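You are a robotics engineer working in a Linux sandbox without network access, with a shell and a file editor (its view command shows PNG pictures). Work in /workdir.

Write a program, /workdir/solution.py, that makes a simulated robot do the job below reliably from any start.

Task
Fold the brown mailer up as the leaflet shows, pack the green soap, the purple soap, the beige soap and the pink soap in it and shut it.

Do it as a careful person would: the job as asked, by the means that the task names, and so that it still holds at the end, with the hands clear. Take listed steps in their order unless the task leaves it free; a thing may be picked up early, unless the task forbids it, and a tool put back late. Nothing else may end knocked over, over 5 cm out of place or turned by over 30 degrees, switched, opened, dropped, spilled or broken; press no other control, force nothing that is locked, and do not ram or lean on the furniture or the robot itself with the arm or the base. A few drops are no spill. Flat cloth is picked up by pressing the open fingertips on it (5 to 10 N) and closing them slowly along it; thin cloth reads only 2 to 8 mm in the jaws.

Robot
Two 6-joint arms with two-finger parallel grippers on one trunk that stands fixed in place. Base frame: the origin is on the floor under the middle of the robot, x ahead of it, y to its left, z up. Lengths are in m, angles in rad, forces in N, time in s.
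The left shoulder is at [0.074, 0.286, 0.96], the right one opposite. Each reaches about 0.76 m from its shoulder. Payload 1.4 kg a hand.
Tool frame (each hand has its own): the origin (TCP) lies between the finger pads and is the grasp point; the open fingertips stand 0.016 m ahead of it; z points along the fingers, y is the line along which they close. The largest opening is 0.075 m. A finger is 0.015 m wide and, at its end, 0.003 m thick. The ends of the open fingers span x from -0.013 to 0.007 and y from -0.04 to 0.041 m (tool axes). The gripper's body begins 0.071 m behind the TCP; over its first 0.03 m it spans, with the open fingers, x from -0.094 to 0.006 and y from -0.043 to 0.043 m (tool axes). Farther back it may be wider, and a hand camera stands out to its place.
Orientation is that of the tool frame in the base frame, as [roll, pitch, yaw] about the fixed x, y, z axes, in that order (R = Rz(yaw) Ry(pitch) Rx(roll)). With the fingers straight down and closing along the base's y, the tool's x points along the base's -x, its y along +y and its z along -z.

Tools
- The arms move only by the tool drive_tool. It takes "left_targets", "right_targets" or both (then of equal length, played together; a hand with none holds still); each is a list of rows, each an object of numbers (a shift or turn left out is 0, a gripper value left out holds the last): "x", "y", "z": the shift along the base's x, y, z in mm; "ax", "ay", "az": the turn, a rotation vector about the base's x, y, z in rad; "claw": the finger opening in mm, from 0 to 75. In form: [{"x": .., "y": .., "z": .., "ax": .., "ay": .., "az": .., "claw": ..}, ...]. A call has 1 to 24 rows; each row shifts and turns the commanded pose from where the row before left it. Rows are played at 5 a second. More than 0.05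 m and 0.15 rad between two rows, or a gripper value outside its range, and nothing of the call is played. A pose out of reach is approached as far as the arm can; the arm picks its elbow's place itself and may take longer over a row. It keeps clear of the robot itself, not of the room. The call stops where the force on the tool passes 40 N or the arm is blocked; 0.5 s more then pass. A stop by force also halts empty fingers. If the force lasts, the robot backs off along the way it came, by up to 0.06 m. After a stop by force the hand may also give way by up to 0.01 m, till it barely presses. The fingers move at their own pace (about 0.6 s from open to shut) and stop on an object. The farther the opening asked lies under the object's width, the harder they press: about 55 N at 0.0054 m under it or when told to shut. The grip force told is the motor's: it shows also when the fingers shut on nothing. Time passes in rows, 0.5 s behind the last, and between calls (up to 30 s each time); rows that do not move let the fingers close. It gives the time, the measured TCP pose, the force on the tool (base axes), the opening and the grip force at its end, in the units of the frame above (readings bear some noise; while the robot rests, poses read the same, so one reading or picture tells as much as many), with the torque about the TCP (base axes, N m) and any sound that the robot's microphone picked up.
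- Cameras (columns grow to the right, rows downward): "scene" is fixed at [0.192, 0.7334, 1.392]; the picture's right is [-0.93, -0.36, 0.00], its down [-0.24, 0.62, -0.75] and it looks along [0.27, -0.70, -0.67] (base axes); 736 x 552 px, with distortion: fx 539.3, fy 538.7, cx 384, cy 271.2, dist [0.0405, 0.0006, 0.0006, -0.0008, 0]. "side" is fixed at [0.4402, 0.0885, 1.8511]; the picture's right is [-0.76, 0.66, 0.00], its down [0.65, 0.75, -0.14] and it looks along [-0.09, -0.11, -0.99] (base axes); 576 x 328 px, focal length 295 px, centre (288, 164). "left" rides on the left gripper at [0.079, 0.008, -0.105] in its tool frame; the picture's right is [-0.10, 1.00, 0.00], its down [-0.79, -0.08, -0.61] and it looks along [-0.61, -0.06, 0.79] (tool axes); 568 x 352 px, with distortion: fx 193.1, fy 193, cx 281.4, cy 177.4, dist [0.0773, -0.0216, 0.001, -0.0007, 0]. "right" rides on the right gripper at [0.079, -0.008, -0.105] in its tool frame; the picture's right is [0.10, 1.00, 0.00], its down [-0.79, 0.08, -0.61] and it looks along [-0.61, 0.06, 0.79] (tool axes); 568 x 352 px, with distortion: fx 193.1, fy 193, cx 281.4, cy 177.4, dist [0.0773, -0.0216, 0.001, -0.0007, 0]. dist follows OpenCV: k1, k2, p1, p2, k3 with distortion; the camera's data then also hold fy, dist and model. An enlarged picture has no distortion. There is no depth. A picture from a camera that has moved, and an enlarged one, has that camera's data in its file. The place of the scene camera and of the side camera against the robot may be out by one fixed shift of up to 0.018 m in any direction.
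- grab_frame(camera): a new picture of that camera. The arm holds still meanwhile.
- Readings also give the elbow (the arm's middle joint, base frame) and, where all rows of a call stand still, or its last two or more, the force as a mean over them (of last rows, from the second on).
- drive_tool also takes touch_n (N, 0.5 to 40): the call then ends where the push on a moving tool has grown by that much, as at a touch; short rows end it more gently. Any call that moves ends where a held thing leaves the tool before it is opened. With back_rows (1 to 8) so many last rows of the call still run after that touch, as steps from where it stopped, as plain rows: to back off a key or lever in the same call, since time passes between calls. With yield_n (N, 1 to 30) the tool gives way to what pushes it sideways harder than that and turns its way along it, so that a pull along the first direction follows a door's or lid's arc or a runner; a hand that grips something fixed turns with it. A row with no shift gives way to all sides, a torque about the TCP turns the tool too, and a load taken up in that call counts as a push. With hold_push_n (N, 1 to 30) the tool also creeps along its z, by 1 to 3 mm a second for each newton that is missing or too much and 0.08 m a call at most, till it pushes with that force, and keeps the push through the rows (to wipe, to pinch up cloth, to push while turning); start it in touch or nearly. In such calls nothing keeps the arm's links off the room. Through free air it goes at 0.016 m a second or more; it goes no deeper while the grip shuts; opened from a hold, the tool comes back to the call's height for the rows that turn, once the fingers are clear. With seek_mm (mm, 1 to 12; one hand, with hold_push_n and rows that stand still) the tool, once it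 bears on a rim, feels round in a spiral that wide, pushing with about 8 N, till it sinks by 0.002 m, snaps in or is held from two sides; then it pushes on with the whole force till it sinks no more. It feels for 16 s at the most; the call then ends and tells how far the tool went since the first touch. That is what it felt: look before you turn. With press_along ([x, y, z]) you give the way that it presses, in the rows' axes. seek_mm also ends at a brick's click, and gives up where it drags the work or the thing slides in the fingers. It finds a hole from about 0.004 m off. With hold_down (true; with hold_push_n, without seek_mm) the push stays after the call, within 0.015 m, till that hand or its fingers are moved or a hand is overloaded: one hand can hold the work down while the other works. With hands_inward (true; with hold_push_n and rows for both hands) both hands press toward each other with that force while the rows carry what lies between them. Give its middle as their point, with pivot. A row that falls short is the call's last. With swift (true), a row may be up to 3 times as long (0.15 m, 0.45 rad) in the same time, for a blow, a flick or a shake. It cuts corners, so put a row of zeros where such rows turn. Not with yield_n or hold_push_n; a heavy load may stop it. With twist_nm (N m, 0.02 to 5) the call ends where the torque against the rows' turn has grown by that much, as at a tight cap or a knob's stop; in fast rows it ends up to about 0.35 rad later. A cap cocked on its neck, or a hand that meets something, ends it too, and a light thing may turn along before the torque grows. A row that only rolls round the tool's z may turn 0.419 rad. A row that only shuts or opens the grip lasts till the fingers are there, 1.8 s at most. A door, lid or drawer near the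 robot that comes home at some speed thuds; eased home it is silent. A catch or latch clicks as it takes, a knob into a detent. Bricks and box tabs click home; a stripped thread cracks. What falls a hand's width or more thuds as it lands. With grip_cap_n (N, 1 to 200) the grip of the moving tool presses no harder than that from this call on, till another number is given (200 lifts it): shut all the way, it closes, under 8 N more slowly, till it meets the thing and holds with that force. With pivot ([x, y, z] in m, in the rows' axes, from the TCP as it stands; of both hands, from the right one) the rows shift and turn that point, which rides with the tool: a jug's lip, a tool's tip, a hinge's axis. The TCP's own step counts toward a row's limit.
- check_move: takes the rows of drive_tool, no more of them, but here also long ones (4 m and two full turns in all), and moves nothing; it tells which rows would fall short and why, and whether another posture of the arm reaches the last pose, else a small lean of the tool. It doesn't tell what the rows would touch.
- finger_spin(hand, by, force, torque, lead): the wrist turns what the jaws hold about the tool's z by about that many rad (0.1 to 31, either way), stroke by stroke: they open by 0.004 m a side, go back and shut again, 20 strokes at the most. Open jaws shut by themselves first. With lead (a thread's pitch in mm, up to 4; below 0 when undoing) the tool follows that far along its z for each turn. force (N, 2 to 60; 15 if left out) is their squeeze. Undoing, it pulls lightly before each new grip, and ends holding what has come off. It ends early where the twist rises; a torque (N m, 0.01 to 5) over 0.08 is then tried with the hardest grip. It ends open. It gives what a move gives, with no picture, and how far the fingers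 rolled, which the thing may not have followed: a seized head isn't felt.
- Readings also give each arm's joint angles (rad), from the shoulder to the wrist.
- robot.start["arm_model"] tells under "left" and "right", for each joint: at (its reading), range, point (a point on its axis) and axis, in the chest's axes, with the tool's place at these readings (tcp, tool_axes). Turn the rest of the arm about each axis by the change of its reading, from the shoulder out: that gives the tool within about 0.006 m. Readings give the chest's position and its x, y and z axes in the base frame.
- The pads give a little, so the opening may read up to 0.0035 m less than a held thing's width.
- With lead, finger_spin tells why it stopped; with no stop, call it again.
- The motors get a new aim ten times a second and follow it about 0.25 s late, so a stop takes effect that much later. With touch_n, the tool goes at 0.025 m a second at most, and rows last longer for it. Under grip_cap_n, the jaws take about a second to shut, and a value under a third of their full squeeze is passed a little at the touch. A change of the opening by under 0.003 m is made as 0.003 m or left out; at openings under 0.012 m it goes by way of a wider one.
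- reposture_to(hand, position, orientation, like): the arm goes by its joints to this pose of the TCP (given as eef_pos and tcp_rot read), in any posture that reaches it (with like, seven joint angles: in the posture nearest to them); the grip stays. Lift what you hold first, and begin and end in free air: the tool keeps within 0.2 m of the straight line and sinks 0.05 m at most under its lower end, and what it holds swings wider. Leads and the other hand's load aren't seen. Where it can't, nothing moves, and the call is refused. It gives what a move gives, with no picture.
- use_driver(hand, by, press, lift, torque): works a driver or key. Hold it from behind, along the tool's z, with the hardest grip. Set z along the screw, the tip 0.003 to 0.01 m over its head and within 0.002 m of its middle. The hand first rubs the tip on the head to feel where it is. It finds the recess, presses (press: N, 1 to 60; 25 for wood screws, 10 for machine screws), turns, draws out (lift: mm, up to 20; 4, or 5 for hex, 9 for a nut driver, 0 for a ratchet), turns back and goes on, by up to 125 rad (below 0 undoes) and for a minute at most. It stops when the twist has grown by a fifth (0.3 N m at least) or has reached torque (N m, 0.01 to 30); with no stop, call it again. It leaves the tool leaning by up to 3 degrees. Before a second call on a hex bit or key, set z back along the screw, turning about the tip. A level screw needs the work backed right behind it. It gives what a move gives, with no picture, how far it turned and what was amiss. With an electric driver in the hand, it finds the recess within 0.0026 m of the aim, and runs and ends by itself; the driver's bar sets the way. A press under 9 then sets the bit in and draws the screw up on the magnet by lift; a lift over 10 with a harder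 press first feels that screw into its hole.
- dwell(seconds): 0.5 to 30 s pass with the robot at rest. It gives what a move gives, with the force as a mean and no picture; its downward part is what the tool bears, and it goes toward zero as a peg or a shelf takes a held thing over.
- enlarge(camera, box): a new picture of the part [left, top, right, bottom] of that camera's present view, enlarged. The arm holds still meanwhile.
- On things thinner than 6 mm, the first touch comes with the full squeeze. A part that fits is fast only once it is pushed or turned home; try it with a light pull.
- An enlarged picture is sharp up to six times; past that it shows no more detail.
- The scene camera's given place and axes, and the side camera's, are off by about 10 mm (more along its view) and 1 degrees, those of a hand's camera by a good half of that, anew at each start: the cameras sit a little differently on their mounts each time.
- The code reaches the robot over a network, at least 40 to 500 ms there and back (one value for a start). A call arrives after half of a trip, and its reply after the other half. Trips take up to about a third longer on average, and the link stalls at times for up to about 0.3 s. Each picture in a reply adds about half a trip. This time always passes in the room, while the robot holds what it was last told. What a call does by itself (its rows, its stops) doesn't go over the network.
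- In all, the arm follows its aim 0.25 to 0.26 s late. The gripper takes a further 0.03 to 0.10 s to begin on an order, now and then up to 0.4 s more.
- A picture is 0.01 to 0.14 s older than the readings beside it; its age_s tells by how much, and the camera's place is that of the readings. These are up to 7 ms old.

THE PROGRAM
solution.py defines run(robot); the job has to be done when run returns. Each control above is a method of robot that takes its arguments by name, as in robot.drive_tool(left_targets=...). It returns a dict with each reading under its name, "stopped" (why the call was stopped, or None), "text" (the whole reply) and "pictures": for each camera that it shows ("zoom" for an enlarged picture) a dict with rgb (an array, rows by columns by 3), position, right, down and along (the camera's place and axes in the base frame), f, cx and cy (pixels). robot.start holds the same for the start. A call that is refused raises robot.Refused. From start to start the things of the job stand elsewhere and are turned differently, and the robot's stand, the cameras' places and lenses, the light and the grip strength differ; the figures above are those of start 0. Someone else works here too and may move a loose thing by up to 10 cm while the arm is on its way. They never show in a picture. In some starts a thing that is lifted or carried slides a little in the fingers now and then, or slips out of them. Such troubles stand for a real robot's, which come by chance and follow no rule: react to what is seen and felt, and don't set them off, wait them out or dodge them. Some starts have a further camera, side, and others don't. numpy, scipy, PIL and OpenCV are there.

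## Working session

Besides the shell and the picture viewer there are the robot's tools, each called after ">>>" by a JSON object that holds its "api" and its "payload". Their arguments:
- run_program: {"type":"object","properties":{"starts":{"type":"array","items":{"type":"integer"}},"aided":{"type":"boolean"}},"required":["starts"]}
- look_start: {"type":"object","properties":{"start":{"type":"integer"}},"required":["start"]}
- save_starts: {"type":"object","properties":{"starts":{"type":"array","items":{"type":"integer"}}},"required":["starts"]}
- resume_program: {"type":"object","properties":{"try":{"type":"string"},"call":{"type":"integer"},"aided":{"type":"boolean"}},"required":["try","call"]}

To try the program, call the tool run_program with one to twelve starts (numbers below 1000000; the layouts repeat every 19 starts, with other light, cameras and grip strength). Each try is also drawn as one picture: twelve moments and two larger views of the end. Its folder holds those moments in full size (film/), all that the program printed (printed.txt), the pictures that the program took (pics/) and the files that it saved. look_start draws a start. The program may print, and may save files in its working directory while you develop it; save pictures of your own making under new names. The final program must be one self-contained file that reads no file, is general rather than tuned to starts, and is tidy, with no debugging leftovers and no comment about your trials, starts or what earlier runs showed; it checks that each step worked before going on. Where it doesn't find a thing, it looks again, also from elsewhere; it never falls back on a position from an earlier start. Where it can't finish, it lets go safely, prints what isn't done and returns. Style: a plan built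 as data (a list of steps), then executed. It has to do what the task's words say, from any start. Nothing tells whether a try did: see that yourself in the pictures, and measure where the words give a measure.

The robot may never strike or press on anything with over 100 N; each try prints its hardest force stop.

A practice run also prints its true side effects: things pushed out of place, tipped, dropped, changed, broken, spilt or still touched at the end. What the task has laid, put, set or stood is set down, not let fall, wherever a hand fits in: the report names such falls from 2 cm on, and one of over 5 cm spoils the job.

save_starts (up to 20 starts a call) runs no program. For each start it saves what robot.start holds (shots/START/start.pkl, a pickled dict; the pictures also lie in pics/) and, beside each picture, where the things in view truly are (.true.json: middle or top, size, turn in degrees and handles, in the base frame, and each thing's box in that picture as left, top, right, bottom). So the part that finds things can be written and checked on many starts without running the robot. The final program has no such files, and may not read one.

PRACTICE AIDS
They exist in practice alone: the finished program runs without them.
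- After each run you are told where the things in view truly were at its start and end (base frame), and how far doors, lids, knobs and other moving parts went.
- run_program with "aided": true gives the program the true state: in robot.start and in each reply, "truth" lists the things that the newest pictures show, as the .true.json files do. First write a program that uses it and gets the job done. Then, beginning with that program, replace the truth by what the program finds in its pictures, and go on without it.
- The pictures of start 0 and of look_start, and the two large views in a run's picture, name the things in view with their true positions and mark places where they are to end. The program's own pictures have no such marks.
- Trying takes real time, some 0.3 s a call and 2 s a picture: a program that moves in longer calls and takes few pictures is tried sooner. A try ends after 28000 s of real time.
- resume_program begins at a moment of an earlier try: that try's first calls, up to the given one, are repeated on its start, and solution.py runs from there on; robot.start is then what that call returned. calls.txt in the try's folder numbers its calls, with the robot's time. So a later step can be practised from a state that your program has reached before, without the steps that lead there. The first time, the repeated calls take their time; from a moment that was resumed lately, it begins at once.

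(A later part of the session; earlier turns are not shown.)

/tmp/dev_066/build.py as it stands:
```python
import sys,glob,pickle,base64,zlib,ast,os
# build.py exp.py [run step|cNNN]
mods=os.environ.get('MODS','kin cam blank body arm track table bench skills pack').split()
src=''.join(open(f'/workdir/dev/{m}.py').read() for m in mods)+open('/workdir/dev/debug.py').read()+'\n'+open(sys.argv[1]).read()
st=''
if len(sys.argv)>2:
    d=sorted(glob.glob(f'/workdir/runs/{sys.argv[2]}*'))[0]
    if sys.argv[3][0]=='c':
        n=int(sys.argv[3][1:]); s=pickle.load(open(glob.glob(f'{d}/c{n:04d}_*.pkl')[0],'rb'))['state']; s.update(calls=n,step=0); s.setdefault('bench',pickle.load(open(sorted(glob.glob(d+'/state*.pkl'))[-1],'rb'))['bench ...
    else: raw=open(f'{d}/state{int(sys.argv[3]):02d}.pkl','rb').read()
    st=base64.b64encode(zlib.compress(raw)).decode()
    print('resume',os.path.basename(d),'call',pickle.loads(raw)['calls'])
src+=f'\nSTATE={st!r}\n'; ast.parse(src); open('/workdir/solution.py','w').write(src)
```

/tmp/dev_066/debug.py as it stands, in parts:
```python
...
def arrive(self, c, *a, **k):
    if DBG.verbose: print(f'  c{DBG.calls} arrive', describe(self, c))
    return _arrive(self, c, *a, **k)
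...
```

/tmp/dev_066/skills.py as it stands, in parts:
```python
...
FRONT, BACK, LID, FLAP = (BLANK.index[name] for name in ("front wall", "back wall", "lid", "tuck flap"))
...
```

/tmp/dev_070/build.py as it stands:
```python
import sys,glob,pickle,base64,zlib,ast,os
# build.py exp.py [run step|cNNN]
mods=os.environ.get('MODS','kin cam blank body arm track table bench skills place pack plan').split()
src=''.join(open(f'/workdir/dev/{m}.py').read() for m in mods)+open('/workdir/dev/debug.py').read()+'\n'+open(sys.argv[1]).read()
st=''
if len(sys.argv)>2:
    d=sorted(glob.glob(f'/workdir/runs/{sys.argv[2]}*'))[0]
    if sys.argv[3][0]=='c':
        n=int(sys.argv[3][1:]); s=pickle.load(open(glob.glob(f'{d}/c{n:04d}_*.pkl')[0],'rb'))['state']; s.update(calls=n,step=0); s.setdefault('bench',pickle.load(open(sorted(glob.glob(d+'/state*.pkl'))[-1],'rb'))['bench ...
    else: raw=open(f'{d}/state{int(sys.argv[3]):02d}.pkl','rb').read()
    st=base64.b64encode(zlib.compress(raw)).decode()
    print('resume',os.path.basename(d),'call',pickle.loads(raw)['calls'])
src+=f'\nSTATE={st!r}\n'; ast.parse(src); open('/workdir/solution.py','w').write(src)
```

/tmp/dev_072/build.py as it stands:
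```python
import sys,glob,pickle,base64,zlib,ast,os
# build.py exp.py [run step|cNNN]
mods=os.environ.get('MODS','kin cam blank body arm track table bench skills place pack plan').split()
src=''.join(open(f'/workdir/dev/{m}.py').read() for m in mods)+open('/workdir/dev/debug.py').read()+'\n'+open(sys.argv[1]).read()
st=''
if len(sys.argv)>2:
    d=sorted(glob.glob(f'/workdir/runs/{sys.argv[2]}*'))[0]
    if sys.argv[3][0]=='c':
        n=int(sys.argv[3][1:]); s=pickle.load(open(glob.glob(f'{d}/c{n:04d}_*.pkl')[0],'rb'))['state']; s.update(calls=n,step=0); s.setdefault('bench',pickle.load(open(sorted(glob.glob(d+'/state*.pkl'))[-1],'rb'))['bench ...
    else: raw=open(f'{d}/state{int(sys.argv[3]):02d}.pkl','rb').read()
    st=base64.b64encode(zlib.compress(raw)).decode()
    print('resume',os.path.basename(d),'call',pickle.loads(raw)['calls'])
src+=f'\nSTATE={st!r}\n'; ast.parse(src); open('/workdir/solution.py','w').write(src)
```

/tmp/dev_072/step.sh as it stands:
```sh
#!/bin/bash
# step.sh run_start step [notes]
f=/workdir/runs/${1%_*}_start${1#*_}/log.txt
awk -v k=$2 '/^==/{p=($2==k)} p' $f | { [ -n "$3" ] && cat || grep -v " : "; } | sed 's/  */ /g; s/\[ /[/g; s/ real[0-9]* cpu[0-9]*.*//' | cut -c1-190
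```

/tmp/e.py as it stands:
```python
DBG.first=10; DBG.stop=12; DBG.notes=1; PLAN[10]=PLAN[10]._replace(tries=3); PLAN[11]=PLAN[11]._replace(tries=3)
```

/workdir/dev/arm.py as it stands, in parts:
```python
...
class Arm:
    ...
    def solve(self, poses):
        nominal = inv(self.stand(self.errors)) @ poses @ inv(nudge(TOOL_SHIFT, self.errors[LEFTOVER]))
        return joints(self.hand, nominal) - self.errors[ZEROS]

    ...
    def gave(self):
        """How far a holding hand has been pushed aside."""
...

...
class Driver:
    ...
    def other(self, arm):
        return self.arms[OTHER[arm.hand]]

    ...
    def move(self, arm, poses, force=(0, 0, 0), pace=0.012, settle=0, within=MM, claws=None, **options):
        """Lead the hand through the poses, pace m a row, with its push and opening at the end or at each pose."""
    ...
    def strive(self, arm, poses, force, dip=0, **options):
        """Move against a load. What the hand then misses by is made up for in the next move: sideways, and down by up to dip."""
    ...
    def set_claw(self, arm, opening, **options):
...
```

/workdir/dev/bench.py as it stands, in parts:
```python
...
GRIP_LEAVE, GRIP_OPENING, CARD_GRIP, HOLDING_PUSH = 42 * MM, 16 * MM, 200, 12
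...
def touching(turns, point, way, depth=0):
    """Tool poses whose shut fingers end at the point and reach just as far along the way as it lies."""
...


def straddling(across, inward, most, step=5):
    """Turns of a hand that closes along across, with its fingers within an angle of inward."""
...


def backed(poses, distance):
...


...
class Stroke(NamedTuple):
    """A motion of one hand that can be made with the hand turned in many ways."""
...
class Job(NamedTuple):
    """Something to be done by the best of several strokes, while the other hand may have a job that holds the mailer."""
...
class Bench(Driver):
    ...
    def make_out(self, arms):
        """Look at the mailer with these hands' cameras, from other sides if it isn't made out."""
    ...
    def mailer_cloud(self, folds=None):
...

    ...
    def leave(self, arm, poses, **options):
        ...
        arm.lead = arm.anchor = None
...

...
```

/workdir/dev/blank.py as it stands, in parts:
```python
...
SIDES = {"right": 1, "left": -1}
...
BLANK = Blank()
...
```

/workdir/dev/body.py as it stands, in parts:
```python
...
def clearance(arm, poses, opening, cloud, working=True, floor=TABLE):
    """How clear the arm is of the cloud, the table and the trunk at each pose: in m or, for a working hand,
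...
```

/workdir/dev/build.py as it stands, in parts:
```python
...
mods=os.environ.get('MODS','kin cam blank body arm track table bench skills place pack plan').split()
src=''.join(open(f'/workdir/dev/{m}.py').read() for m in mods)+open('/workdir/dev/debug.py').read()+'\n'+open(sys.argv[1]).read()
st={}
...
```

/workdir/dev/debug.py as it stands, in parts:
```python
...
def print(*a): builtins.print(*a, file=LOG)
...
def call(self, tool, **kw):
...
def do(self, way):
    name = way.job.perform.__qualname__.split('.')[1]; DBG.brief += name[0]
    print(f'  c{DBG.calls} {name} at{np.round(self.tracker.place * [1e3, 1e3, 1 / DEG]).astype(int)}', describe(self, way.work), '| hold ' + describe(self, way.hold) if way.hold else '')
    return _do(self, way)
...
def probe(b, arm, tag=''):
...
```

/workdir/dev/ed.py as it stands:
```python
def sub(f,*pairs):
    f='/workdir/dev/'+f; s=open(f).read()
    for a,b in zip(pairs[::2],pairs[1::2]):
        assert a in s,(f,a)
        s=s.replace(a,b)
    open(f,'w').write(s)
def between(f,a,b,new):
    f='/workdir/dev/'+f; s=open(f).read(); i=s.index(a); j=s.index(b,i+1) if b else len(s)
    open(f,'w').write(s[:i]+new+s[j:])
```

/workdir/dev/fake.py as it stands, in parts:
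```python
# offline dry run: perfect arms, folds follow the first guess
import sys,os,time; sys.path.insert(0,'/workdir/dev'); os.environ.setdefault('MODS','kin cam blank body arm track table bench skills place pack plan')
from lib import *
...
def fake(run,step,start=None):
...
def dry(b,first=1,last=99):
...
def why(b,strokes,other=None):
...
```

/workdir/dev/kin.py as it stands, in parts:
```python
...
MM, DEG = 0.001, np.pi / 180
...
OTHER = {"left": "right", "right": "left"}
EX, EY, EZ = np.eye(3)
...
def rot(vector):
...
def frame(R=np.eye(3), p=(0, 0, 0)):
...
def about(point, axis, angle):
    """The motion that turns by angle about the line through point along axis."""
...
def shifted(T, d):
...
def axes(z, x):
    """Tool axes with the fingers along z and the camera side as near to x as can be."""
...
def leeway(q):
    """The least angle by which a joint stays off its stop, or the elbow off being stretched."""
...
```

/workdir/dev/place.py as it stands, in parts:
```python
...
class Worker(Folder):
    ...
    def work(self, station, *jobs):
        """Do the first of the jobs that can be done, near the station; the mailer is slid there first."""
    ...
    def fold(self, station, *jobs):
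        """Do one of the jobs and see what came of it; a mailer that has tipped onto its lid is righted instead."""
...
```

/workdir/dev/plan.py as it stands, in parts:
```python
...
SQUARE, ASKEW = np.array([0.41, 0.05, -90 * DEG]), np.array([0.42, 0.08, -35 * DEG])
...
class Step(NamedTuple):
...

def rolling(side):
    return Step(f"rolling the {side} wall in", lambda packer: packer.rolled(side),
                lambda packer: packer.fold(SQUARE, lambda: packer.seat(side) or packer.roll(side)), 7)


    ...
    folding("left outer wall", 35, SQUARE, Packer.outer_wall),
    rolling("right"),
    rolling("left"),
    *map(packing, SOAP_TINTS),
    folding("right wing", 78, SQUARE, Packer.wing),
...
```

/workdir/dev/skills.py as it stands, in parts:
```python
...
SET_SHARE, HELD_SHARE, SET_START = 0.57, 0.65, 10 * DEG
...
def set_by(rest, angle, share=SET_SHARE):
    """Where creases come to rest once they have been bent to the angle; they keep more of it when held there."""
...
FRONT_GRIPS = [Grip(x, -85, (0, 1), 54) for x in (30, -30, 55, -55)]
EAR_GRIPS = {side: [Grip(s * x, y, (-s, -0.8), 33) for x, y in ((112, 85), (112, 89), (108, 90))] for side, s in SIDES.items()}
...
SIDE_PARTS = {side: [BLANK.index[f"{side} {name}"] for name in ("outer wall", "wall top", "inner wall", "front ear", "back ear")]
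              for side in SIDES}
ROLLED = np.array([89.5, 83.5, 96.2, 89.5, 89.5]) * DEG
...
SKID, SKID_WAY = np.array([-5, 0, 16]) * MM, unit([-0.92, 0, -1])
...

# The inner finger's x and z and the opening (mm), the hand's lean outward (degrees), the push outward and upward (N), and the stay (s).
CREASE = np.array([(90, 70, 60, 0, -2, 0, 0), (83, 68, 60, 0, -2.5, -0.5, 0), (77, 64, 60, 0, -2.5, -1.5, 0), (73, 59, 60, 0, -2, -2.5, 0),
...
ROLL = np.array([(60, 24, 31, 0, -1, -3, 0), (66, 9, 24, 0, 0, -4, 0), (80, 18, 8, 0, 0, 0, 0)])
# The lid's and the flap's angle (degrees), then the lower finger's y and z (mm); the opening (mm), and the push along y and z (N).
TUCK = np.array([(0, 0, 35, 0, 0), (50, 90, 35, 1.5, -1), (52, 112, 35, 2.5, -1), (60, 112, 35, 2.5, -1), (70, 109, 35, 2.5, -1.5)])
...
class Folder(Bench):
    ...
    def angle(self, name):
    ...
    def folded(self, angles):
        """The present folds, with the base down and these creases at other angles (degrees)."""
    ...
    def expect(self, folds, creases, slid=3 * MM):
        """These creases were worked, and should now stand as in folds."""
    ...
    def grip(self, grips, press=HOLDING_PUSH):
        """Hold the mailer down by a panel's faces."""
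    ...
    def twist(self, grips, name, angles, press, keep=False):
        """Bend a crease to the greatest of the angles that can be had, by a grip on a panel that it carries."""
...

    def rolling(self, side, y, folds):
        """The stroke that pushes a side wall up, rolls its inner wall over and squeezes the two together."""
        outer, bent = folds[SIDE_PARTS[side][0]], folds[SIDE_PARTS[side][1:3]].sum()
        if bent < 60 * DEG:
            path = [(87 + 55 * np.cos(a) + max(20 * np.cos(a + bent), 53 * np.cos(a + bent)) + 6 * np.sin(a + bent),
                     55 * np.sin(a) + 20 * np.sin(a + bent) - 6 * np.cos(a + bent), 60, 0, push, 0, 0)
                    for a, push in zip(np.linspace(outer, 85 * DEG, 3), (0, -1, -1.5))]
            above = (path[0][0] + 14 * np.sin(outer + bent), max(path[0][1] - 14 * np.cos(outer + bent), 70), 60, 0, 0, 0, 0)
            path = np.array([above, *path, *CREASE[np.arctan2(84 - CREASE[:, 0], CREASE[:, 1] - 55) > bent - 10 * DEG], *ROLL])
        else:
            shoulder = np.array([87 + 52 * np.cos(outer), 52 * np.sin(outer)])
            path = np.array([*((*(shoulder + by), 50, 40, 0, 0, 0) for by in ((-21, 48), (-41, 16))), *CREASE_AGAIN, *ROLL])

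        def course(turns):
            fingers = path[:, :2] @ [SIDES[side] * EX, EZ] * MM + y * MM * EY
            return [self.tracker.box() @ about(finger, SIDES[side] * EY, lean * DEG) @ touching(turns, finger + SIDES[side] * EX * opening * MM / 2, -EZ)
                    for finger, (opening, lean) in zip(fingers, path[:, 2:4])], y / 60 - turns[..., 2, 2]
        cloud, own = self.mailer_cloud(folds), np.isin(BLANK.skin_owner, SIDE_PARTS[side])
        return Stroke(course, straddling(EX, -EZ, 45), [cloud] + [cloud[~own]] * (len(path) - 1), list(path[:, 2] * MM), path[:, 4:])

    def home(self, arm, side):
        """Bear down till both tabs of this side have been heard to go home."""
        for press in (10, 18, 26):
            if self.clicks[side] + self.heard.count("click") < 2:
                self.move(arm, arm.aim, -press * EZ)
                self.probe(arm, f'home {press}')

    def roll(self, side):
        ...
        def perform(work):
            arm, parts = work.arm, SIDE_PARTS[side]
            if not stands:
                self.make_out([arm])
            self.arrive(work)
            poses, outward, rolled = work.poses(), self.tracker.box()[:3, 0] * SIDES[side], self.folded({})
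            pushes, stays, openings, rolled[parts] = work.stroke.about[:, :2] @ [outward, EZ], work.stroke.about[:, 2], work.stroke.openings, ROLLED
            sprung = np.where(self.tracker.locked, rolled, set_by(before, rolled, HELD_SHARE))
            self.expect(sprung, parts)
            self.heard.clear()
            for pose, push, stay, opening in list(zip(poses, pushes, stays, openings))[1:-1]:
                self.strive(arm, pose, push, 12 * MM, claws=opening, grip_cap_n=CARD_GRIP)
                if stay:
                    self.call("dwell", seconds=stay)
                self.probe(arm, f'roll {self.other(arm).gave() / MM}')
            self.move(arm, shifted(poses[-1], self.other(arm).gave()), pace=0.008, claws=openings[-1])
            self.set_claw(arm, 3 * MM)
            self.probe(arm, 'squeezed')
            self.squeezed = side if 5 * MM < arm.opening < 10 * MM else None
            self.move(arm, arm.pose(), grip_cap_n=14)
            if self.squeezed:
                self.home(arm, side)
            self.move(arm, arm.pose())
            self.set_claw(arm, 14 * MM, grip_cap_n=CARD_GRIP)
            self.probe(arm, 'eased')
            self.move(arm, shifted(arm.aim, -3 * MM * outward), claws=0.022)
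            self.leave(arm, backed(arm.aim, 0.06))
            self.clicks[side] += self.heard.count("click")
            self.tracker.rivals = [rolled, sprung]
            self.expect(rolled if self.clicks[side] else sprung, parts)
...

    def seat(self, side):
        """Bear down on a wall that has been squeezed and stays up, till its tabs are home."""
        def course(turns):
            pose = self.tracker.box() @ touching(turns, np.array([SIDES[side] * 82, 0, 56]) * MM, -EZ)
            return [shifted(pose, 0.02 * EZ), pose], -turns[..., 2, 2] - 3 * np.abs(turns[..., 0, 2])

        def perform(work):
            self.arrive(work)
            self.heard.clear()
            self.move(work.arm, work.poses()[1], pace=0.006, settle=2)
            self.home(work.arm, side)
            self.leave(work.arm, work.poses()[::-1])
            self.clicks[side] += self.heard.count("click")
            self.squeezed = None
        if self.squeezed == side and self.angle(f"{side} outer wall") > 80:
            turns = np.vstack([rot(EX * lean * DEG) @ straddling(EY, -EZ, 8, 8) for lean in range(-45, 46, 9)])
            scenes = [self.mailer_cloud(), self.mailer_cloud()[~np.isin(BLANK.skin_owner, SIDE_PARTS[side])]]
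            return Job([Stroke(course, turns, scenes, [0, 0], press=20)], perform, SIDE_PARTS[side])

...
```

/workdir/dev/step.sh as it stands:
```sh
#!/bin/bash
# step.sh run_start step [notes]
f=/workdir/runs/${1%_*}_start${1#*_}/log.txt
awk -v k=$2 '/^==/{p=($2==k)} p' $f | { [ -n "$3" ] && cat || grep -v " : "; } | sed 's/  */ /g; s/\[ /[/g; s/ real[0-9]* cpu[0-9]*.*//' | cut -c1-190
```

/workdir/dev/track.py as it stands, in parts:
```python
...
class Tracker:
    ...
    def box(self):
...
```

```bash
cd /workdir && cat > /tmp/edit1.py <<'EOF'
import sys; sys.path.insert(0,'/workdir/dev')
from ed import *
between('skills.py', "# The inner finger's x and z and the opening", "# The lid's and the flap's angle", '''IRON_TURNS = np.array([rot(EZ * way) @ rot(EX * roll) @ rot(EY * 37 * DEG) @ axes(-EZ, -EX)
                       for way in np.arange(-40, 41, 10) * DEG for roll in np.arange(-20, 21, 10) * DEG])

# The push outward and upward (N), then the x and z of the fingers' lower edge (mm).
IRON = np.array([(-2, 0, 88, 68), (-2.5, -1, 78, 65), (-2.5, -2, 68, 60), (-2.5, -4, 60, 53), (-4, -14, 60, 49), (-5, -28, 60, 49)])
# The push outward and upward (N), then the inner finger's x and z and the opening (mm), and the hand's lean outward (degrees).
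ROLL = np.array([(-1.5, 0, 90, 66, 48, 40), (-2.5, 0, 55, 69, 45, 40), (-2, -1, 56, 50, 36, 20), (-1, -2, 56, 34, 36, 0), (-1, -2, 60, 24, 31, 0),
                 (0, -3, 66, 9, 24, 0), (0, 0, 80, 18, 8, 0)])
''')
between('skills.py', "    def rolling(self, side, y, folds):", "    def seat(self, side):", '''    def side_job(self, side, stroking, perform):
        """Work on a side wall, while the other hand keeps the back wall up or the mailer down."""
        def begin(work):
            if not stands:
                self.make_out([work.arm])
            self.arrive(work)
            perform(work, self.tracker.box()[:3, 0] * SIDES[side])
        stands = self.angle("back wall") > 80
        hold = self.grip(FRONT_GRIPS) if stands else self.twist(EAR_GRIPS[OTHER[side]], "back wall", [90], 10, keep=True)
        cloud = self.mailer_cloud(self.folded({"back wall": 90}))
        scenes = cloud, cloud[~np.isin(BLANK.skin_owner, SIDE_PARTS[side])]
        return Job([stroking(side, y * MM, *scenes) for y in (-20, -5, 10)], begin, SIDE_PARTS[side] + [FRONT, BACK], hold)

    def ironing(self, side, y, first, later):
        """The stroke that pushes a side wall up and over, and bears down on its top with the sloping side of the shut fingers."""
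        slopes, radii = np.linspace(self.tracker.folds[SIDE_PARTS[side][0]], 80 * DEG, 3), np.array([95, 82, 75])
        rise = np.column_stack([(0, -1, -1.5), np.zeros(3), 96 + radii * np.cos(slopes), radii * np.sin(slopes) - 7])
        path = np.vstack([rise[0] + (0, 0, 30, 10), rise[0] + (0, 0, 12, -4), rise[1:], IRON])

        def course(turns):
            merit, turns = -np.abs(turns[..., 1, 2]) - np.abs(turns[..., 2, 1]), rot(EZ * np.pi * (side == "left")) @ turns
            return [self.tracker.box() @ frame(turns, (SIDES[side] * x, y, z) - turns @ SKID) for x, z in path[:, 2:] * MM], merit - 30 * abs(y)
        return Stroke(course, IRON_TURNS, [first] + [later] * (len(path) - 1), [0] * len(path), path[:, :2], -IRON[-1, 1])

    def iron(self, side):
        """Crease the narrow top of a side wall; otherwise the bend may all go to the crease next to it, and the tabs don't reach down."""
        def perform(work, outward):
            arm, poses, ironed = work.arm, work.poses(), self.folded({})
            ironed[SIDE_PARTS[side][:3]] = np.array([90, 100, 30]) * DEG
            self.expect(set_by(before, ironed, HELD_SHARE), SIDE_PARTS[side])
            for pose, push in zip(poses[1:], work.stroke.about[1:] @ [outward, EZ]):
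                self.strive(arm, pose, push, 12 * MM)
                self.probe(arm, f'iron {self.other(arm).gave() / MM}')
            self.call("dwell", seconds=8)
            self.probe(arm, 'ironed')
            self.move(arm, arm.pose(), -2 * (outward + EZ))
            self.leave(arm, [shifted(arm.aim, 0.03 * outward + 0.012 * EZ), shifted(poses[1], 0.03 * EZ)])
            self.tracker.folds[BACK] = before[BACK] if self.tracker.locked[BACK] else set_by(before[BACK], 90 * DEG)
        before = self.folded({})
        return self.side_job(side, self.ironing, perform)

    def rolling(self, side, y, first, later):
        """The stroke that pushes a side wall up with one finger, rolls its inner wall over with the other, and squeezes the two together."""
        outer = self.tracker.folds[SIDE_PARTS[side][0]]
        start = np.array([0, 0, 95 + 52 * np.cos(outer), 20 + 52 * np.sin(outer), 50, 40])
        path = np.vstack([start + (0, 0, 7, 25, 0, 0), start, ROLL])

        def course(turns):
            fingers = path[:, 2:4] @ [SIDES[side] * EX, EZ] * MM + y * EY
            return [self.tracker.box() @ about(finger, SIDES[side] * EY, lean * DEG) @ touching(turns, finger + SIDES[side] * EX * opening * MM / 2, -EZ)
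                    for finger, (opening, lean) in zip(fingers, path[:, 4:])], 16 * y - turns[..., 2, 2]
        return Stroke(course, straddling(EX, -EZ, 45), [first] + [later] * (len(path) - 1), list(path[:, 4] * MM), path[:, :2])

    def roll(self, side):
        """Roll a side wall in over its ears."""
        def perform(work, outward):
            arm, poses, openings, rolled = work.arm, work.poses(), work.stroke.openings, self.folded({})
            rolled[SIDE_PARTS[side]] = ROLLED
            sprung = np.where(self.tracker.locked, rolled, set_by(before, rolled, HELD_SHARE))
            self.expect(sprung, SIDE_PARTS[side])
            self.heard.clear()
            for pose, push, opening in list(zip(poses, work.stroke.about @ [outward, EZ], openings))[1:-1]:
                self.strive(arm, pose, push, 12 * MM, claws=opening, grip_cap_n=CARD_GRIP)
                self.probe(arm, f'roll {self.other(arm).gave() / MM}')
            squeezed = shifted(poses[-1], self.other(arm).gave())
            self.move(arm, squeezed, pace=0.008, claws=openings[-1])
            self.set_claw(arm, 3 * MM)
            self.probe(arm, 'squeezed')
            self.squeezed = side if 5 * MM < arm.opening < 10 * MM else None
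            self.set_claw(arm, 14 * MM)
            self.probe(arm, 'eased')
            self.move(arm, shifted(squeezed, -3 * MM * outward), claws=0.022)
            self.leave(arm, backed(arm.aim, 0.06))
            self.clicks[side] += self.heard.count("click")
            self.tracker.rivals = [sprung]
            self.expect(rolled, SIDE_PARTS[side])
        before = self.folded({})
        return self.side_job(side, self.rolling, perform)

''')
sub('skills.py', '''            self.home(work.arm, side)
''', '''            for press in (10, 18, 26):
                if self.clicks[side] + self.heard.count("click") < 2:
                    self.move(work.arm, work.arm.aim, -press * EZ)
                    self.probe(work.arm, f'seat {press}')
''', '''            self.tracker.folds[BACK] = before[BACK] if self.tracker.locked[BACK] else set_by(before[BACK], 90 * DEG)
''', '', '''            self.expect(set_by(before, ironed, HELD_SHARE), SIDE_PARTS[side])
''', '''            self.expect(np.where(self.tracker.locked, ironed, set_by(before, ironed, HELD_SHARE)), SIDE_PARTS[side])
''')
sub('skills.py', "np.where(self.tracker.locked, ironed, set_by(before, ironed, HELD_SHARE))", "set_by(before, ironed, HELD_SHARE)",
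 "np.where(self.tracker.locked, rolled, set_by(before, rolled, HELD_SHARE))", "set_by(before, rolled, HELD_SHARE)")
sub('plan.py', '''def rolling(side):
''', '''def creasing(side):
    return Step(f"creasing the top of the {side} wall", lambda packer: packer.angle(f"{side} wall top") + packer.angle(f"{side} inner wall") > 45,
                lambda packer: packer.fold(SQUARE, lambda: packer.iron(side)))


def rolling(side):
''', '''    rolling("right"),
    rolling("left"),
''', '''    creasing("right"),
    rolling("right"),
    creasing("left"),
    rolling("left"),
''')
sub('debug.py', "name = way.job.perform.__qualname__.split('.')[1];", "name = (way.job.strokes[0].course if 'side_job' in way.job.perform.__qualname__ else way.job.perform).__qualname__.split('.')[1];")
EOF
python3 /tmp/edit1.py; grep -n "def axes" -A8 dev/kin.py; cat > /tmp/t.py <<'EOF'
import sys; sys.path.insert(0,'/workdir/dev')
from fake import *
print(IRON_TURNS[22], IRON_TURNS[22]@SKID_WAY)
for r,k,s in (('074',14,1),('072',14,13),('074',17,0),('074',14,10)):
  b=fake(r,k,s)
  dry(b,10,14)
EOF
time python3 /tmp/t.py
```

```text
90:def axes(z, x):
91-    """Tool axes with the fingers along z and the camera side as near to x as can be."""
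92-    z = unit(z)
93-    x = unit(np.asarray(x, float) - np.dot(x, z) * z)
94-    return np.column_stack([x, np.cross(z, x), z])
95-
96-
97-def on_table(x, y, yaw, z=TABLE + MM):
98-    return frame(rot(EZ * yaw), (x, y, z))
[[-0.8  0.  -0.6]
 [ 0.   1.   0. ]
 [ 0.6  0.  -0.8]] [1.  0.  0.2]
10s 11c(40,4,-87)s 12S 13S ok
10c(44,15,-83)s 11s 12 !{"the hands can't get at it", 'again'} FAILED creasing the top of the left wall [ 43.7  15.4 -83.4]
10s 11s 12S 13S ok
10s 11s 12c(41,6,-81)S 13S ok
real	0m40.833s
user	0m38.758s
sys	0m1.608s
```

```bash
cd /workdir && cat > /tmp/t.py <<'EOF'
import sys; sys.path.insert(0,'/workdir/dev')
from fake import *
b=fake('072',14,13)
dry(b,10,12)
j=b.iron('left')
why(b,j.strokes); why(b,j.hold.strokes)
st=j.strokes[0]
poses=np.array(st.course(st.turns)[0])
arm=b.arms['left']
cl=np.array([clearance(arm,at,op,np.vstack([sc,b.things])) for at,op,sc in zip(poses,st.openings,st.scenes)])
print(np.vstack([cl.min(0),cl.argmin(0),leeway(arm.solve(poses)).min(0)]).T.reshape(-1,15))
print(arm.solve(poses[:,22]))
EOF
time python3 /tmp/t.py; sed -n 100,166p dev/kin.py
```

```text
10c(44,15,-83)s 11s ok
[0. 0.] n45 | l reach31 +trunk31 clear0 best-1.6 both0 [ 0.2 -1.6  5.   0.8  0.   0.   0.   0.   0.   0. ] | r reach0 +trunk0 clear0 best-1.6 both0
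[0. 0.] n45 | l reach29 +trunk29 clear0 best-1.6 both0 [ 0.2 -1.6  5.   0.7  0.   0.   0.   0.   0.   0. ] | r reach0 +trunk0 clear0 best-1.6 both0
[0. 0.] n45 | l reach28 +trunk28 clear0 best-1.6 both0 [ 0.2 -1.6  5.   0.3  0.   0.   0.   0.   0.   0. ] | r reach0 +trunk0 clear0 best-1.6 both0
[0. 0.] n74 | l reach42 +trunk42 clear34 best3.5 both22 [5.  3.2] | r reach15 +trunk15 clear47 best5.0 both14 [5.  3.9]
[0. 0.] n74 | l reach52 +trunk52 clear25 best2.6 both20 [4.  2.6] | r reach11 +trunk11 clear48 best5.0 both10 [5.  4.4]
[0. 0.] n74 | l reach37 +trunk37 clear20 best2.8 both10 [5.  2.8] | r reach16 +trunk16 clear33 best5.0 both9 [5.  3.3]
[0. 0.] n74 | l reach55 +trunk55 clear10 best1.9 both10 [5.  1.9] | r reach9 +trunk9 clear39 best5.0 both3 [5. 3.]
[[-2.9  1.   0.3 -2.2  1.   0.2 -1.6  1.   0.1 -2.2  1.  -0.  -2.9  1.  -0.2]
 [-2.9  1.   0.5 -2.2  1.   0.4 -1.6  1.   0.3 -2.2  1.   0.1 -2.9  1.  -0.1]
 [-2.9  1.   0.6 -2.2  1.   0.5 -1.6  1.   0.4 -2.2  1.   0.2 -2.9  1.   0. ]
 [-2.9  1.   0.7 -2.2  1.   0.6 -1.6  1.   0.5 -2.2  1.   0.3 -2.9  1.   0.1]
 [-2.9  1.   0.5 -2.2  1.   0.5 -1.6  1.   0.5 -2.2  1.   0.5 -2.9  1.   0.3]
 [-2.9  1.   0.3 -2.2  1.   0.3 -1.6  1.   0.3 -2.2  1.   0.3 -2.9  1.   0.3]
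 [-2.9  1.   0.1 -2.2  1.   0.1 -1.6  1.   0.1 -2.2  1.   0.1 -2.9  1.   0.1]
 [-2.9  1.  -0.1 -2.2  1.  -0.2 -1.6  1.  -0.2 -2.2  1.  -0.1 -2.9  1.  -0.1]
 [-2.9  1.  -0.4 -2.2  1.  -0.4 -1.6  1.  -0.4 -2.2  1.  -0.4 -2.9  1.  -0.4]]
[[ 0.6  0.9  1.7  0.8 -0.6 -1. ]
 [ 0.5  0.9  1.7  0.8 -0.6 -1. ]
 [ 0.4  0.7  1.9  0.8 -0.6 -1.2]
 [ 0.3  0.6  1.9  0.7 -0.6 -1.3]
 [ 0.2  0.6  2.   0.6 -0.6 -1.4]
 [ 0.2  0.6  2.   0.6 -0.6 -1.5]
 [ 0.2  0.6  2.   0.6 -0.6 -1.5]
 [ 0.1  0.6  2.   0.5 -0.6 -1.5]
 [ 0.1  0.6  2.   0.5 -0.6 -1.5]
 [ 0.1  0.6  2.   0.5 -0.6 -1.5]]

def yaw_of(T):
    return np.arctan2(T[1, 0], T[0, 0])


# ---------------------------------------------------------------- the arms

SHOULDER = {"left": np.array([0.06, 0.3, 0.96]), "right": np.array([0.06, -0.3, 0.96])}
UPPER, FORE, FORE_BEND = 0.264, np.hypot(0.245, 0.06), np.arctan2(0.06, 0.245)
LIMITS = np.array([[-2.58, 2.58], [-1.536, 2.059], [0.035, 3.054], [-1.536, 1.536], [-1.536, 1.536], [-2.059, 2.059]])
TIP = np.array([0, 0, 0.016])


def joints(hand, T):
    """Joint angles (elbow up) for tool poses T; out of reach, the elbow is straight."""
    x, z = T[..., :3, 0], T[..., :3, 2]
    w = T[..., :3, 3] - 0.044 * x - 0.1663 * z - SHOULDER[hand]
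    q1 = np.arctan2(w[..., 1], w[..., 0])
    c, s = np.cos(q1), np.sin(q1)
    zr, zt = z[..., 0] * c + z[..., 1] * s, z[..., 1] * c - z[..., 0] * s
    xr, xt = x[..., 0] * c + x[..., 1] * s, x[..., 1] * c - x[..., 0] * s
    pitch, q5 = np.arctan2(-zr, -z[..., 2]), np.arcsin(np.clip(zt, -1, 1))
    r = np.hypot(w[..., 0], w[..., 1]) + 0.074 * np.sin(pitch) - 0.02
    h = w[..., 2] + 0.074 * np.cos(pitch)
    bend = np.arccos(np.clip((r * r + h * h - UPPER ** 2 - FORE ** 2) / (2 * UPPER * FORE), -1, 1))
    q2 = np.arctan2(r, h) - np.arctan2(FORE * np.sin(bend), UPPER + FORE * np.cos(bend))
    q3 = bend + FORE_BEND
    q6 = np.arctan2(xt / np.maximum(np.cos(q5), 1e-9), x[..., 2] * np.sin(pitch) - xr * np.cos(pitch))
    return np.stack([q1, q2, q3, pitch + np.pi - q2 - q3, q5, q6], -1)


def leeway(q):
    """The least angle by which a joint stays off its stop, or the elbow off being stretched."""
    return np.minimum(np.minimum(q - LIMITS[:, 0], LIMITS[:, 1] - q).min(-1), 0.5 * (q[..., 2] - FORE_BEND - 0.25))


def chain(hand, q):
    """Tool poses for joint angles q, with a point on each joint's axis and those axes."""
    a1, a2, a3, a4, a5, a6 = np.moveaxis(np.asarray(q)[..., None], -2, 0)
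    out, side = np.cos(a1) * EX + np.sin(a1) * EY, np.cos(a1) * EY - np.sin(a1) * EX

    def way(angle):
        return np.sin(angle) * out + np.cos(angle) * EZ
    p1 = SHOULDER[hand] + 0 * out
    p2 = p1 + 0.02 * out
    p3 = p2 + UPPER * way(a2)
    p4 = p3 + FORE * way(a2 + a3 - FORE_BEND)
    down, ahead = way(a2 + a3 + a4), way(a2 + a3 + a4 - np.pi / 2)
    p5 = p4 + 0.074 * down
    z, y = np.cos(a5) * down + np.sin(a5) * side, np.cos(a5) * side - np.sin(a5) * down
    x, y = np.sin(a6) * y - np.cos(a6) * ahead, np.cos(a6) * y + np.sin(a6) * ahead
    T = frame(np.stack([x, y, z], -1), p5 + 0.044 * x + 0.1663 * z)
    return T, np.stack([p1, p2, p3, p4, p5, p5], -2), np.stack([EZ + 0 * out, side, side, side, ahead, z], -2)


def torques(hand, q, force):
    """The joint torques with which the fingertips push with this force."""
    T, points, ways = chain(hand, q)
    return turned(np.cross(ways, apply(T, TIP)[..., None, :] - points), force)


def weight(hand, q):
    """The torques that the arm's own weight puts on its joints."""
    T, p, ways = chain(hand, q)
    parts = [((p[1] + p[2]) / 2, 1.4, 2), ((p[2] + p[3]) / 2, 1.0, 3), (p[3], 0.4, 3), (p[4], 0.35, 4),
             (apply(T, [-0.035, 0, -0.1]), 0.8, 6)]
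    return sum((np.cross(at - p, -9.81 * mass * EZ) * ways).sum(1) * (np.arange(6) < borne_by) for at, mass, borne_by in parts)
real	0m10.076s
user	0m9.849s
sys	0m0.395s
```

```bash
cd /workdir && echo "DBG.first=10; DBG.stop=12; DBG.notes=1; PLAN[10]=PLAN[10]._replace(tries=2); PLAN[11]=PLAN[11]._replace(tries=3)" > /tmp/e.py; python3 dev/build.py /tmp/e.py 072_13 14 074_0 17 074_1 14 074_10 14
```

```text
resume 072_start13 call 533 t 956.8
resume 074_start0 call 631 t 1046.3
resume 074_start1 call 553 t 982.9
resume 074_start10 call 505 t 895.4
```

>>> {"api": "resume_program", "payload": {"try": "072_start13", "call": 533, "aided": true}}

```text
start 13: the program ran to its end; ended at 1285 s after 196 calls; force stops 0; side effects: none; picture: runs/078_start13/film.png
truly, at the start (base frame, m): brown mailer middle [0.482, 0.269, 0.741], turned -96.0 degrees; green soap middle [0.527, -0.05, 0.754], turned -55.0 degrees; brown mailer inside top [0.486, 0.268, 0.742], turned -96.0 degrees; purple soap middle [0.577, -0.11, 0.754], turned -52.0 degrees; beige soap middle [0.583, -0.004, 0.754], turned -49.0 degrees; pink soap middle [0.633, -0.064, 0.754], turned -46.0 degrees; brown mailer right front ear middle [0.39, 0.169, 0.741], turned to -0.0 degrees (shut 90.0, open 0.0); brown mailer front wall middle [0.401, 0.278, 0.741], turned to 0.0 degrees (shut 90.0, open 0.0); brown mailer right outer wall middle [0.47, 0.156, 0.741], turned to -0.0 degrees (shut 90.0, open 0.0); brown mailer right wall top middle [0.467, 0.127, 0.741], turned to 0.0 degrees (shut 90.0, open 0.0); brown mailer right inner wall middle [0.463, 0.098, 0.741], turned to 0.0 degrees (shut 90.0, open 0.0); brown mailer left front ear middle [0.414, 0.386, 0.741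], turned to -0.0 degrees (shut 90.0, open 0.0); brown mailer right back ear middle [0.551, 0.151, 0.741], turned to 0.0 degrees (shut 90.0, open 0.0); brown mailer back wall middle [0.564, 0.259, 0.741], turned to -0.0 degrees (shut 90.0, open 0.0); brown mailer left outer wall middle [0.495, 0.381, 0.741], turned to -0.0 degrees (shut 90.0, open 0.0); brown mailer left wall top middle [0.498, 0.41, 0.741], turned to 0.0 degrees (shut 90.0, open 0.0)
truly, at the end (base frame, m): brown mailer middle [0.458, 0.159, 0.741], turned -91.0 degrees; green soap middle [0.527, -0.05, 0.754], turned -55.0 degrees; brown mailer inside top [0.462, 0.159, 0.742], turned -91.0 degrees; purple soap middle [0.577, -0.11, 0.754], turned -52.0 degrees; beige soap middle [0.583, -0.004, 0.754], turned -49.0 degrees; pink soap middle [0.633, -0.064, 0.754], turned -46.0 degrees; brown mailer tuck flap middle [0.527, 0.158, 0.926], turned to -0.0 degrees (shut 90.0, open 0.0); brown mailer right lid wing middle [0.52, 0.062, 0.85], turned to 0.1 degrees (shut 90.0, open 0.0); brown mailer left lid wing middle [0.524, 0.255, 0.85], turned to 0.1 degrees (shut 90.0, open 0.0); brown mailer lid middle [0.522, 0.158, 0.848], turned to -0.2 degrees (shut 90.0, open 0.0); brown mailer right wall top middle [0.457, 0.075, 0.794], turned to 83.7 degrees (shut 90.0, open 0.0); brown mailer left front ear middle [0.427, 0.25, 0.767], turned to 76.4 degrees (shut 90.0, open 0.0); brown mailer right inner wall middle [0.457, 0.078, 0.769], turned to 95.5 degrees (shut 90.0, open 0.0); brown mailer right outer wall middle [0.457, 0.072, 0.768], turned to 89.5 degrees (shut 90.0, open 0.0); brown mailer right front ear middle [0.424, 0.076, 0.767], turned to 89.5 degrees (shut 90.0, open 0.0); brown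 mailer right back ear middle [0.49, 0.075, 0.768], turned to 89.5 degrees (shut 90.0, open 0.0)
truly, parts that move: brown mailer right front ear turns from 90 (shut) to 0 (open) degrees: -0 at the start, -0 to 101.3 on the way, 89.5 at the end; brown mailer front wall turns from 90 (shut) to 0 (open) degrees: 0 at the start, 0 to 87.7 on the way, 87.7 at the end; brown mailer right outer wall turns from 90 (shut) to 0 (open) degrees: -0 at the start, -0 to 90.9 on the way, 89.5 at the end; brown mailer right wall top turns from 90 (shut) to 0 (open) degrees: 0 at the start, 0 to 100.2 on the way, 83.7 at the end; brown mailer right inner wall turns from 90 (shut) to 0 (open) degrees: 0 at the start, 0 to 107.9 on the way, 95.5 at the end; brown mailer left front ear turns from 90 (shut) to 0 (open) degrees: -0 at the start, -0 to 76.9 on the way, 76.4 at the end; brown mailer right back ear turns from 90 (shut) to 0 (open) degrees: 0 at the start, 0 to 102.9 on the way, 89.5 at the end; brown mailer back wall turns from 90 (shut) to 0 (open) degrees: -0 at the start, -0 to 90.1 on the way, 86.2 at the end
OK t1285 real587  10ci 11rrs
```

```bash
cd /workdir && dev/step.sh 078_13 10 1 | tail -n +9; dev/step.sh 078_13 11
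```

```text
 c563 : miss[-1.4 -5.8 -2.7] lead[0.8 3.6 0. ]
 c564 : miss[-1.3 -5.1 -3.1] lead[1.7 7.1 0. ]
 c565 : miss[-1.1 -5. -2.7] lead[2.4 10.1 0. ]
 c566 : miss[2.1 7.6 -3.4] lead[3.1 13.1 0. ]
 c567 : miss[1.6 6.9 -2.2] lead[1.8 8.6 0. ]
 c568 . twisted tip[-86.2 35.5 30.2] w1.6 g55 F[-3 -15 5] bw=90(89) rbe=84(85) lbe=82(87) M(454,161,0,-88,0)
 c570 survey 0.97 d9.3
 c572 look r 0.91 d3.8
 c575 : miss[0.7 -0.6 -0.8] lead[0. 0. 0.]
 c576 . iron [-1.3 -0.1 0. ] tip[173.1 -24.6 56.4] w0.0 g41 F[-1 0 -2] bw=52(89) row=52(42) rwtT=58(1) riw=13(1)
 c577 : miss[-1.9 1.3 2.1] lead[-0.4 0.3 0. ]
 c578 . iron [-1.4 -0.1 0. ] tip[128.5 -22.8 69.5] w0.0 g41 F[-2 1 -1] rfe=73(82) row=52(64)
 c579 : miss[-1.8 0.5 1.8] lead[0.7 -0.4 -1.2]
 c580 . iron [-1.5 -0.1 0. ] tip[103.4 -23.9 70.7] w0.0 g41 F[-2 1 -2] rbe=84(89) rfe=73(87) row=52(81)
 c581 : miss[-0.6 2.7 4.5] lead[1.8 -0.7 -2.3]
 c582 . iron [-1.4 0. 0. ] tip[83.4 -21.7 74.4] w0.0 g42 F[-4 1 -2] rfe=73(90) row=52(90) rwtT=58(9) riw=13(7)
 c583 : miss[0.2 -0. -0.6] lead[2.2 -2.3 -5.1]
 c584 . iron [-1.5 0.5 0. ] tip[74.4 -24.9 66.5] w0.0 g42 F[-4 1 -3] rwtT=58(25) riw=13(12) M(449,163,0,-90,0)
 c585 : miss[2.9 0.1 2. ] lead[2.1 -2.3 -4.7]
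 c586 . iron [-1.9 2.5 0. ] tip[66.1 -24.2 63.8] w0.0 g41 F[-6 2 -5] rbe=84(97) rfe=73(93) rwtT=58(42) riw=13(8) lbe=82(90) M(449,166,0,-90,0)
 c587 : miss[-0.6 2.7 2. ] lead[0.3 -2.4 -5.9]
 c588 . iron [-2. 2.7 0. ] tip[52.7 -21.9 56.9] w0.0 g40 F[-6 2 -7] rbe=84(103) rfe=73(101) rwtT=58(78) riw=13(12)
 c589 : miss[-17.2 -7.5 1.3] lead[0.7 -4. -7.1]
 c590 . iron [-2.1 2.7 0. ] tip[35.9 -32.6 51.8] w0.0 g41 F[0 1 -14] fw=78(82) rbe=84(90) riw=13(22)
 !! c591 stopped: stopped in row 4 (right hand): the arm was blocked; the commanded pose is now the measured one
 [('l', array([470.3, 247.1, 774.2]), [0.8, -0.1, -0.2]), ('r', array([417.1, 118.9, 804.9]), [-2.4, -1.4, 3.4])]
 !! c595 stopped: stopped in row 5 (right hand): the arm was blocked; the commanded pose is now the measured one
 [('l', array([469.7, 246.5, 774.2]), [-0.3, -0.3, -0.1]), ('r', array([410. , 112.8, 804.5]), [0.1, -0.1, 2.1])]
 ! c599 right ft [-2.5, 2.3, 30.1] mine [0. -3.6 -23.7]
 c599 : miss[-3.9 -26.7 -5.3] lead[11.1 0.5 -7.9]
 c600 . iron [-2.7 1.8 0. ] tip[48.8 -50.9 45.5] w0.0 g41 F[4 0 -23] rfe=73(89) row=52(85) rwtT=58(86) riw=13(19)
 c602 . ironed tip[48.9 -49.9 44.7] w0.0 g41 F[4 0 -23] fw=78(86) rwtT=58(95) riw=13(10)
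 c612 survey 0.92 d8.6 fw=87 bw=44 rbe=82(82) rwtT=55(55) riw=10(9) lbe=81(80) M(448,163,0,-90,0)
== 11 s1 c612 t1086
 c612 rolling at[439 161 -90] r s2.4 z[-5 6 -6] x[-4 -8 -4] | hold l s1.6 z[1 1 -10] x[-1 -10 -1]
 c615 look l 0.79 d0.7
 c626 . twisted tip[-87.8 34.5 29.7] w1.6 g55 F[-2 -8 -1] bw=90(89) rbe=82(86) M(455,163,0,-90,0)
 c628 survey 0.92 d7.4
 c630 look r 0.89 d1.0 rfe=77(84) row=51(50)
 c634 . roll [-1. -0.4 0. ] tip[150.3 -2.9 45.9] w49.9 g0 F[-6 6 -6] bw=52 riw=56(9)
 c636 . roll [-1.1 -0.4 0. ] tip[101.4 -4.9 61.4] w47.2 g0 F[-5 3 -5] rfe=74(86) row=52(69) rwtT=55(59)
 c638 . roll [-1. -0.4 0. ] tip[73.6 -5.1 60.8] w44.1 g0 F[-8 5 -7] rbe=82(90) rfe=74(90) row=52(90) rwtT=55(56)
 c640 . roll [-1.1 0.1 0. ] tip[70.8 -2.3 49.3] w37.4 g0 F[-2 1 -4] rwtT=55(80) riw=56(13)
 c642 . roll [-1.2 0.1 0. ] tip[67.6 -2.7 37. ] w37.4 g0 F[1 -1 -1] rwtT=55(98) riw=56(23)
 c644 . roll [-1.4 0.4 0. ] tip[76.7 -8.1 20.4] w32.0 g0 F[0 2 -5] riw=56(52)
 c646 . roll [-1.5 0.3 0. ] tip[75.9 -7.7 12.5] w24.2 g1 F[1 2 -6] riw=56(60)
 !! c647 stopped: stopped in row 4 (right hand): the held thing left the tool; the commanded pose is now the measured one
 [('l', array([473.8, 248.2, 773.3]), [-0.1, -0.3, 1.7]), ('r', array([438.3, 75. , 758. ]), [0.0, -0.2, -0.3])]
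 c653 . squeezed tip[85.7 -7.6 19.7] w7.8 g7 F[2 -2 6] rwtT=55(73) riw=56(108) M(453,161,3,-89,2)
 c655 . eased tip[84.7 -6.7 23.9] w13.7 g0 F[2 -2 6] riw=56(104) M(453,161,0,-89,0)
 c665 survey 0.94 d4.6 bw=49 rbe=82(81) rfe=90(84) row=51(50) rwtT=67(46) riw=99(53)
== 11 s2 c665 t1174
 c665 rolling at[442 158 -90] r s2.1 z[-5 7 -5] x[-5 -7 -5] | hold l s1.4 z[1 3 -10] x[-1 -10 -3]
 c667 look l 0.75 d1.4 rwtT=63
 c678 . twisted tip[-88. 28.7 32.2] w1.6 g55 F[0 10 -20] bw=90(90)
 c679 survey 0.98 d3.8
 c681 look r 0.73 d0.3 rwtT=63(47)
 c684 . roll [0.4 -0.4 0. ] tip[149.9 12.3 48.3] w49.5 g0 F[-8 9 -7] bw=52 rbe=82(87) rwtT=67(47)
 c686 . roll [0.8 -0.5 0. ] tip[103.9 10.5 60.2] w49.5 g0 F[-9 9 -9]
 c688 . roll [1.3 -0.2 0. ] tip[73. 13.1 63.6] w46.8 g0 F[-12 10 -10] rbe=82(90) rfe=90(90) row=52(90) M(456,161,0,-89,0)
 c690 . roll [1.7 0.3 0. ] tip[74.2 10.2 44.1] w35.1 g0 F[-1 0 -2] row=52(87) rwtT=67(56) riw=99(59)
 c692 . roll [1.8 0.3 0. ] tip[72.2 8. 29.7] w35.1 g0 F[2 -1 0] rwtT=67(67) riw=99(74)
 c694 . roll [1.9 0.2 0. ] tip[74. 9. 25.9] w31.2 g1 F[-1 3 -4] rwtT=67(70) riw=99(78)
 c696 . roll [2. 0.2 0. ] tip[81.7 9.9 6.1] w23.8 g0 F[0 3 -5] rwtT=67(80) riw=99(89)
 c699 . squeezed tip[84.3 10.7 20.2] w7.0 g56 F[2 -3 6] row=52(90) rwtT=67(74) riw=99(106)
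 c701 . eased tip[84.3 10.8 20.8] w14.0 g0 F[2 -3 5] rwtT=67(78) riw=99(101)
 c711 survey 0.97 d2.6 bw=84 rbe=90(90) row=90(90) rwtT=83(79) riw=96(100)
== 11 s3 c711 t1243
 c711 seat at[449 156 -91] l s3.0 z[0 0 -10] x[-10 0 0] 
 c715 look l 0.89 d2.6
 c721 . seat 10 tip[82.8 1.2 54.1] w0.0 g40 F[-1 1 -7]
 !! c722 heard: click, click
 c723 . seat 18 tip[83.2 0.8 53.3] w0.0 g40 F[-1 0 -12] rwtT=84(84) riw=96(96)
 c729 survey 0.97 d1.4 bw=87
```

```bash
cd /workdir && cat > /tmp/edit1.py <<'EOF'
import sys; sys.path.insert(0,'/workdir/dev')
from ed import *
sub('skills.py', "rot(EY * 37 * DEG)", "rot(EY * 40 * DEG)",
"(-2.5, -2, 68, 60), (-2.5, -4, 60, 53), (-4, -14, 60, 49), (-5, -28, 60, 49)])", "(-2.5, -2, 70, 60), (-2, -5, 63, 53)])\nIRON_PRESSES = (12, 20, 28)",
"path[:, :2], -IRON[-1, 1])", "path[:, :2], IRON_PRESSES[-1])",
"merit - 30 * abs(y)", "merit - 50 * abs(y)",
'''            self.call("dwell", seconds=8)
            self.probe(arm, 'ironed')
''', '''            for press in IRON_PRESSES:
                self.move(arm, shifted(poses[-1], self.other(arm).gave()), -1.5 * outward - press * EZ)
                self.probe(arm, f'press {press}')
            self.call("dwell", seconds=10)
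            self.probe(arm, 'ironed')
''', '''            self.set_claw(arm, 14 * MM)
            self.probe(arm, 'eased')
            self.move(arm, shifted(squeezed, -3 * MM * outward), claws=0.022)
''', '''            self.move(arm, squeezed, 3 * outward - 2 * EZ)
            self.set_claw(arm, 16 * MM)
            self.probe(arm, 'eased')
            self.move(arm, shifted(squeezed, 4 * MM * outward - 8 * MM * EZ), 4 * (outward - EZ))
            self.probe(arm, 'dragged')
            self.move(arm, shifted(squeezed, -2 * MM * outward), claws=0.024)
''')
EOF
python3 /tmp/edit1.py; echo "DBG.first=10; DBG.stop=12; DBG.notes=0; PLAN[10]=PLAN[10]._replace(tries=2); PLAN[11]=PLAN[11]._replace(tries=3)" > /tmp/e.py; python3 dev/build.py /tmp/e.py 072_13 14 074_0 17 074_1 14 074_10 14
```

```text
resume 072_start13 call 533 t 956.8
resume 074_start0 call 631 t 1046.3
resume 074_start1 call 553 t 982.9
resume 074_start10 call 505 t 895.4
```

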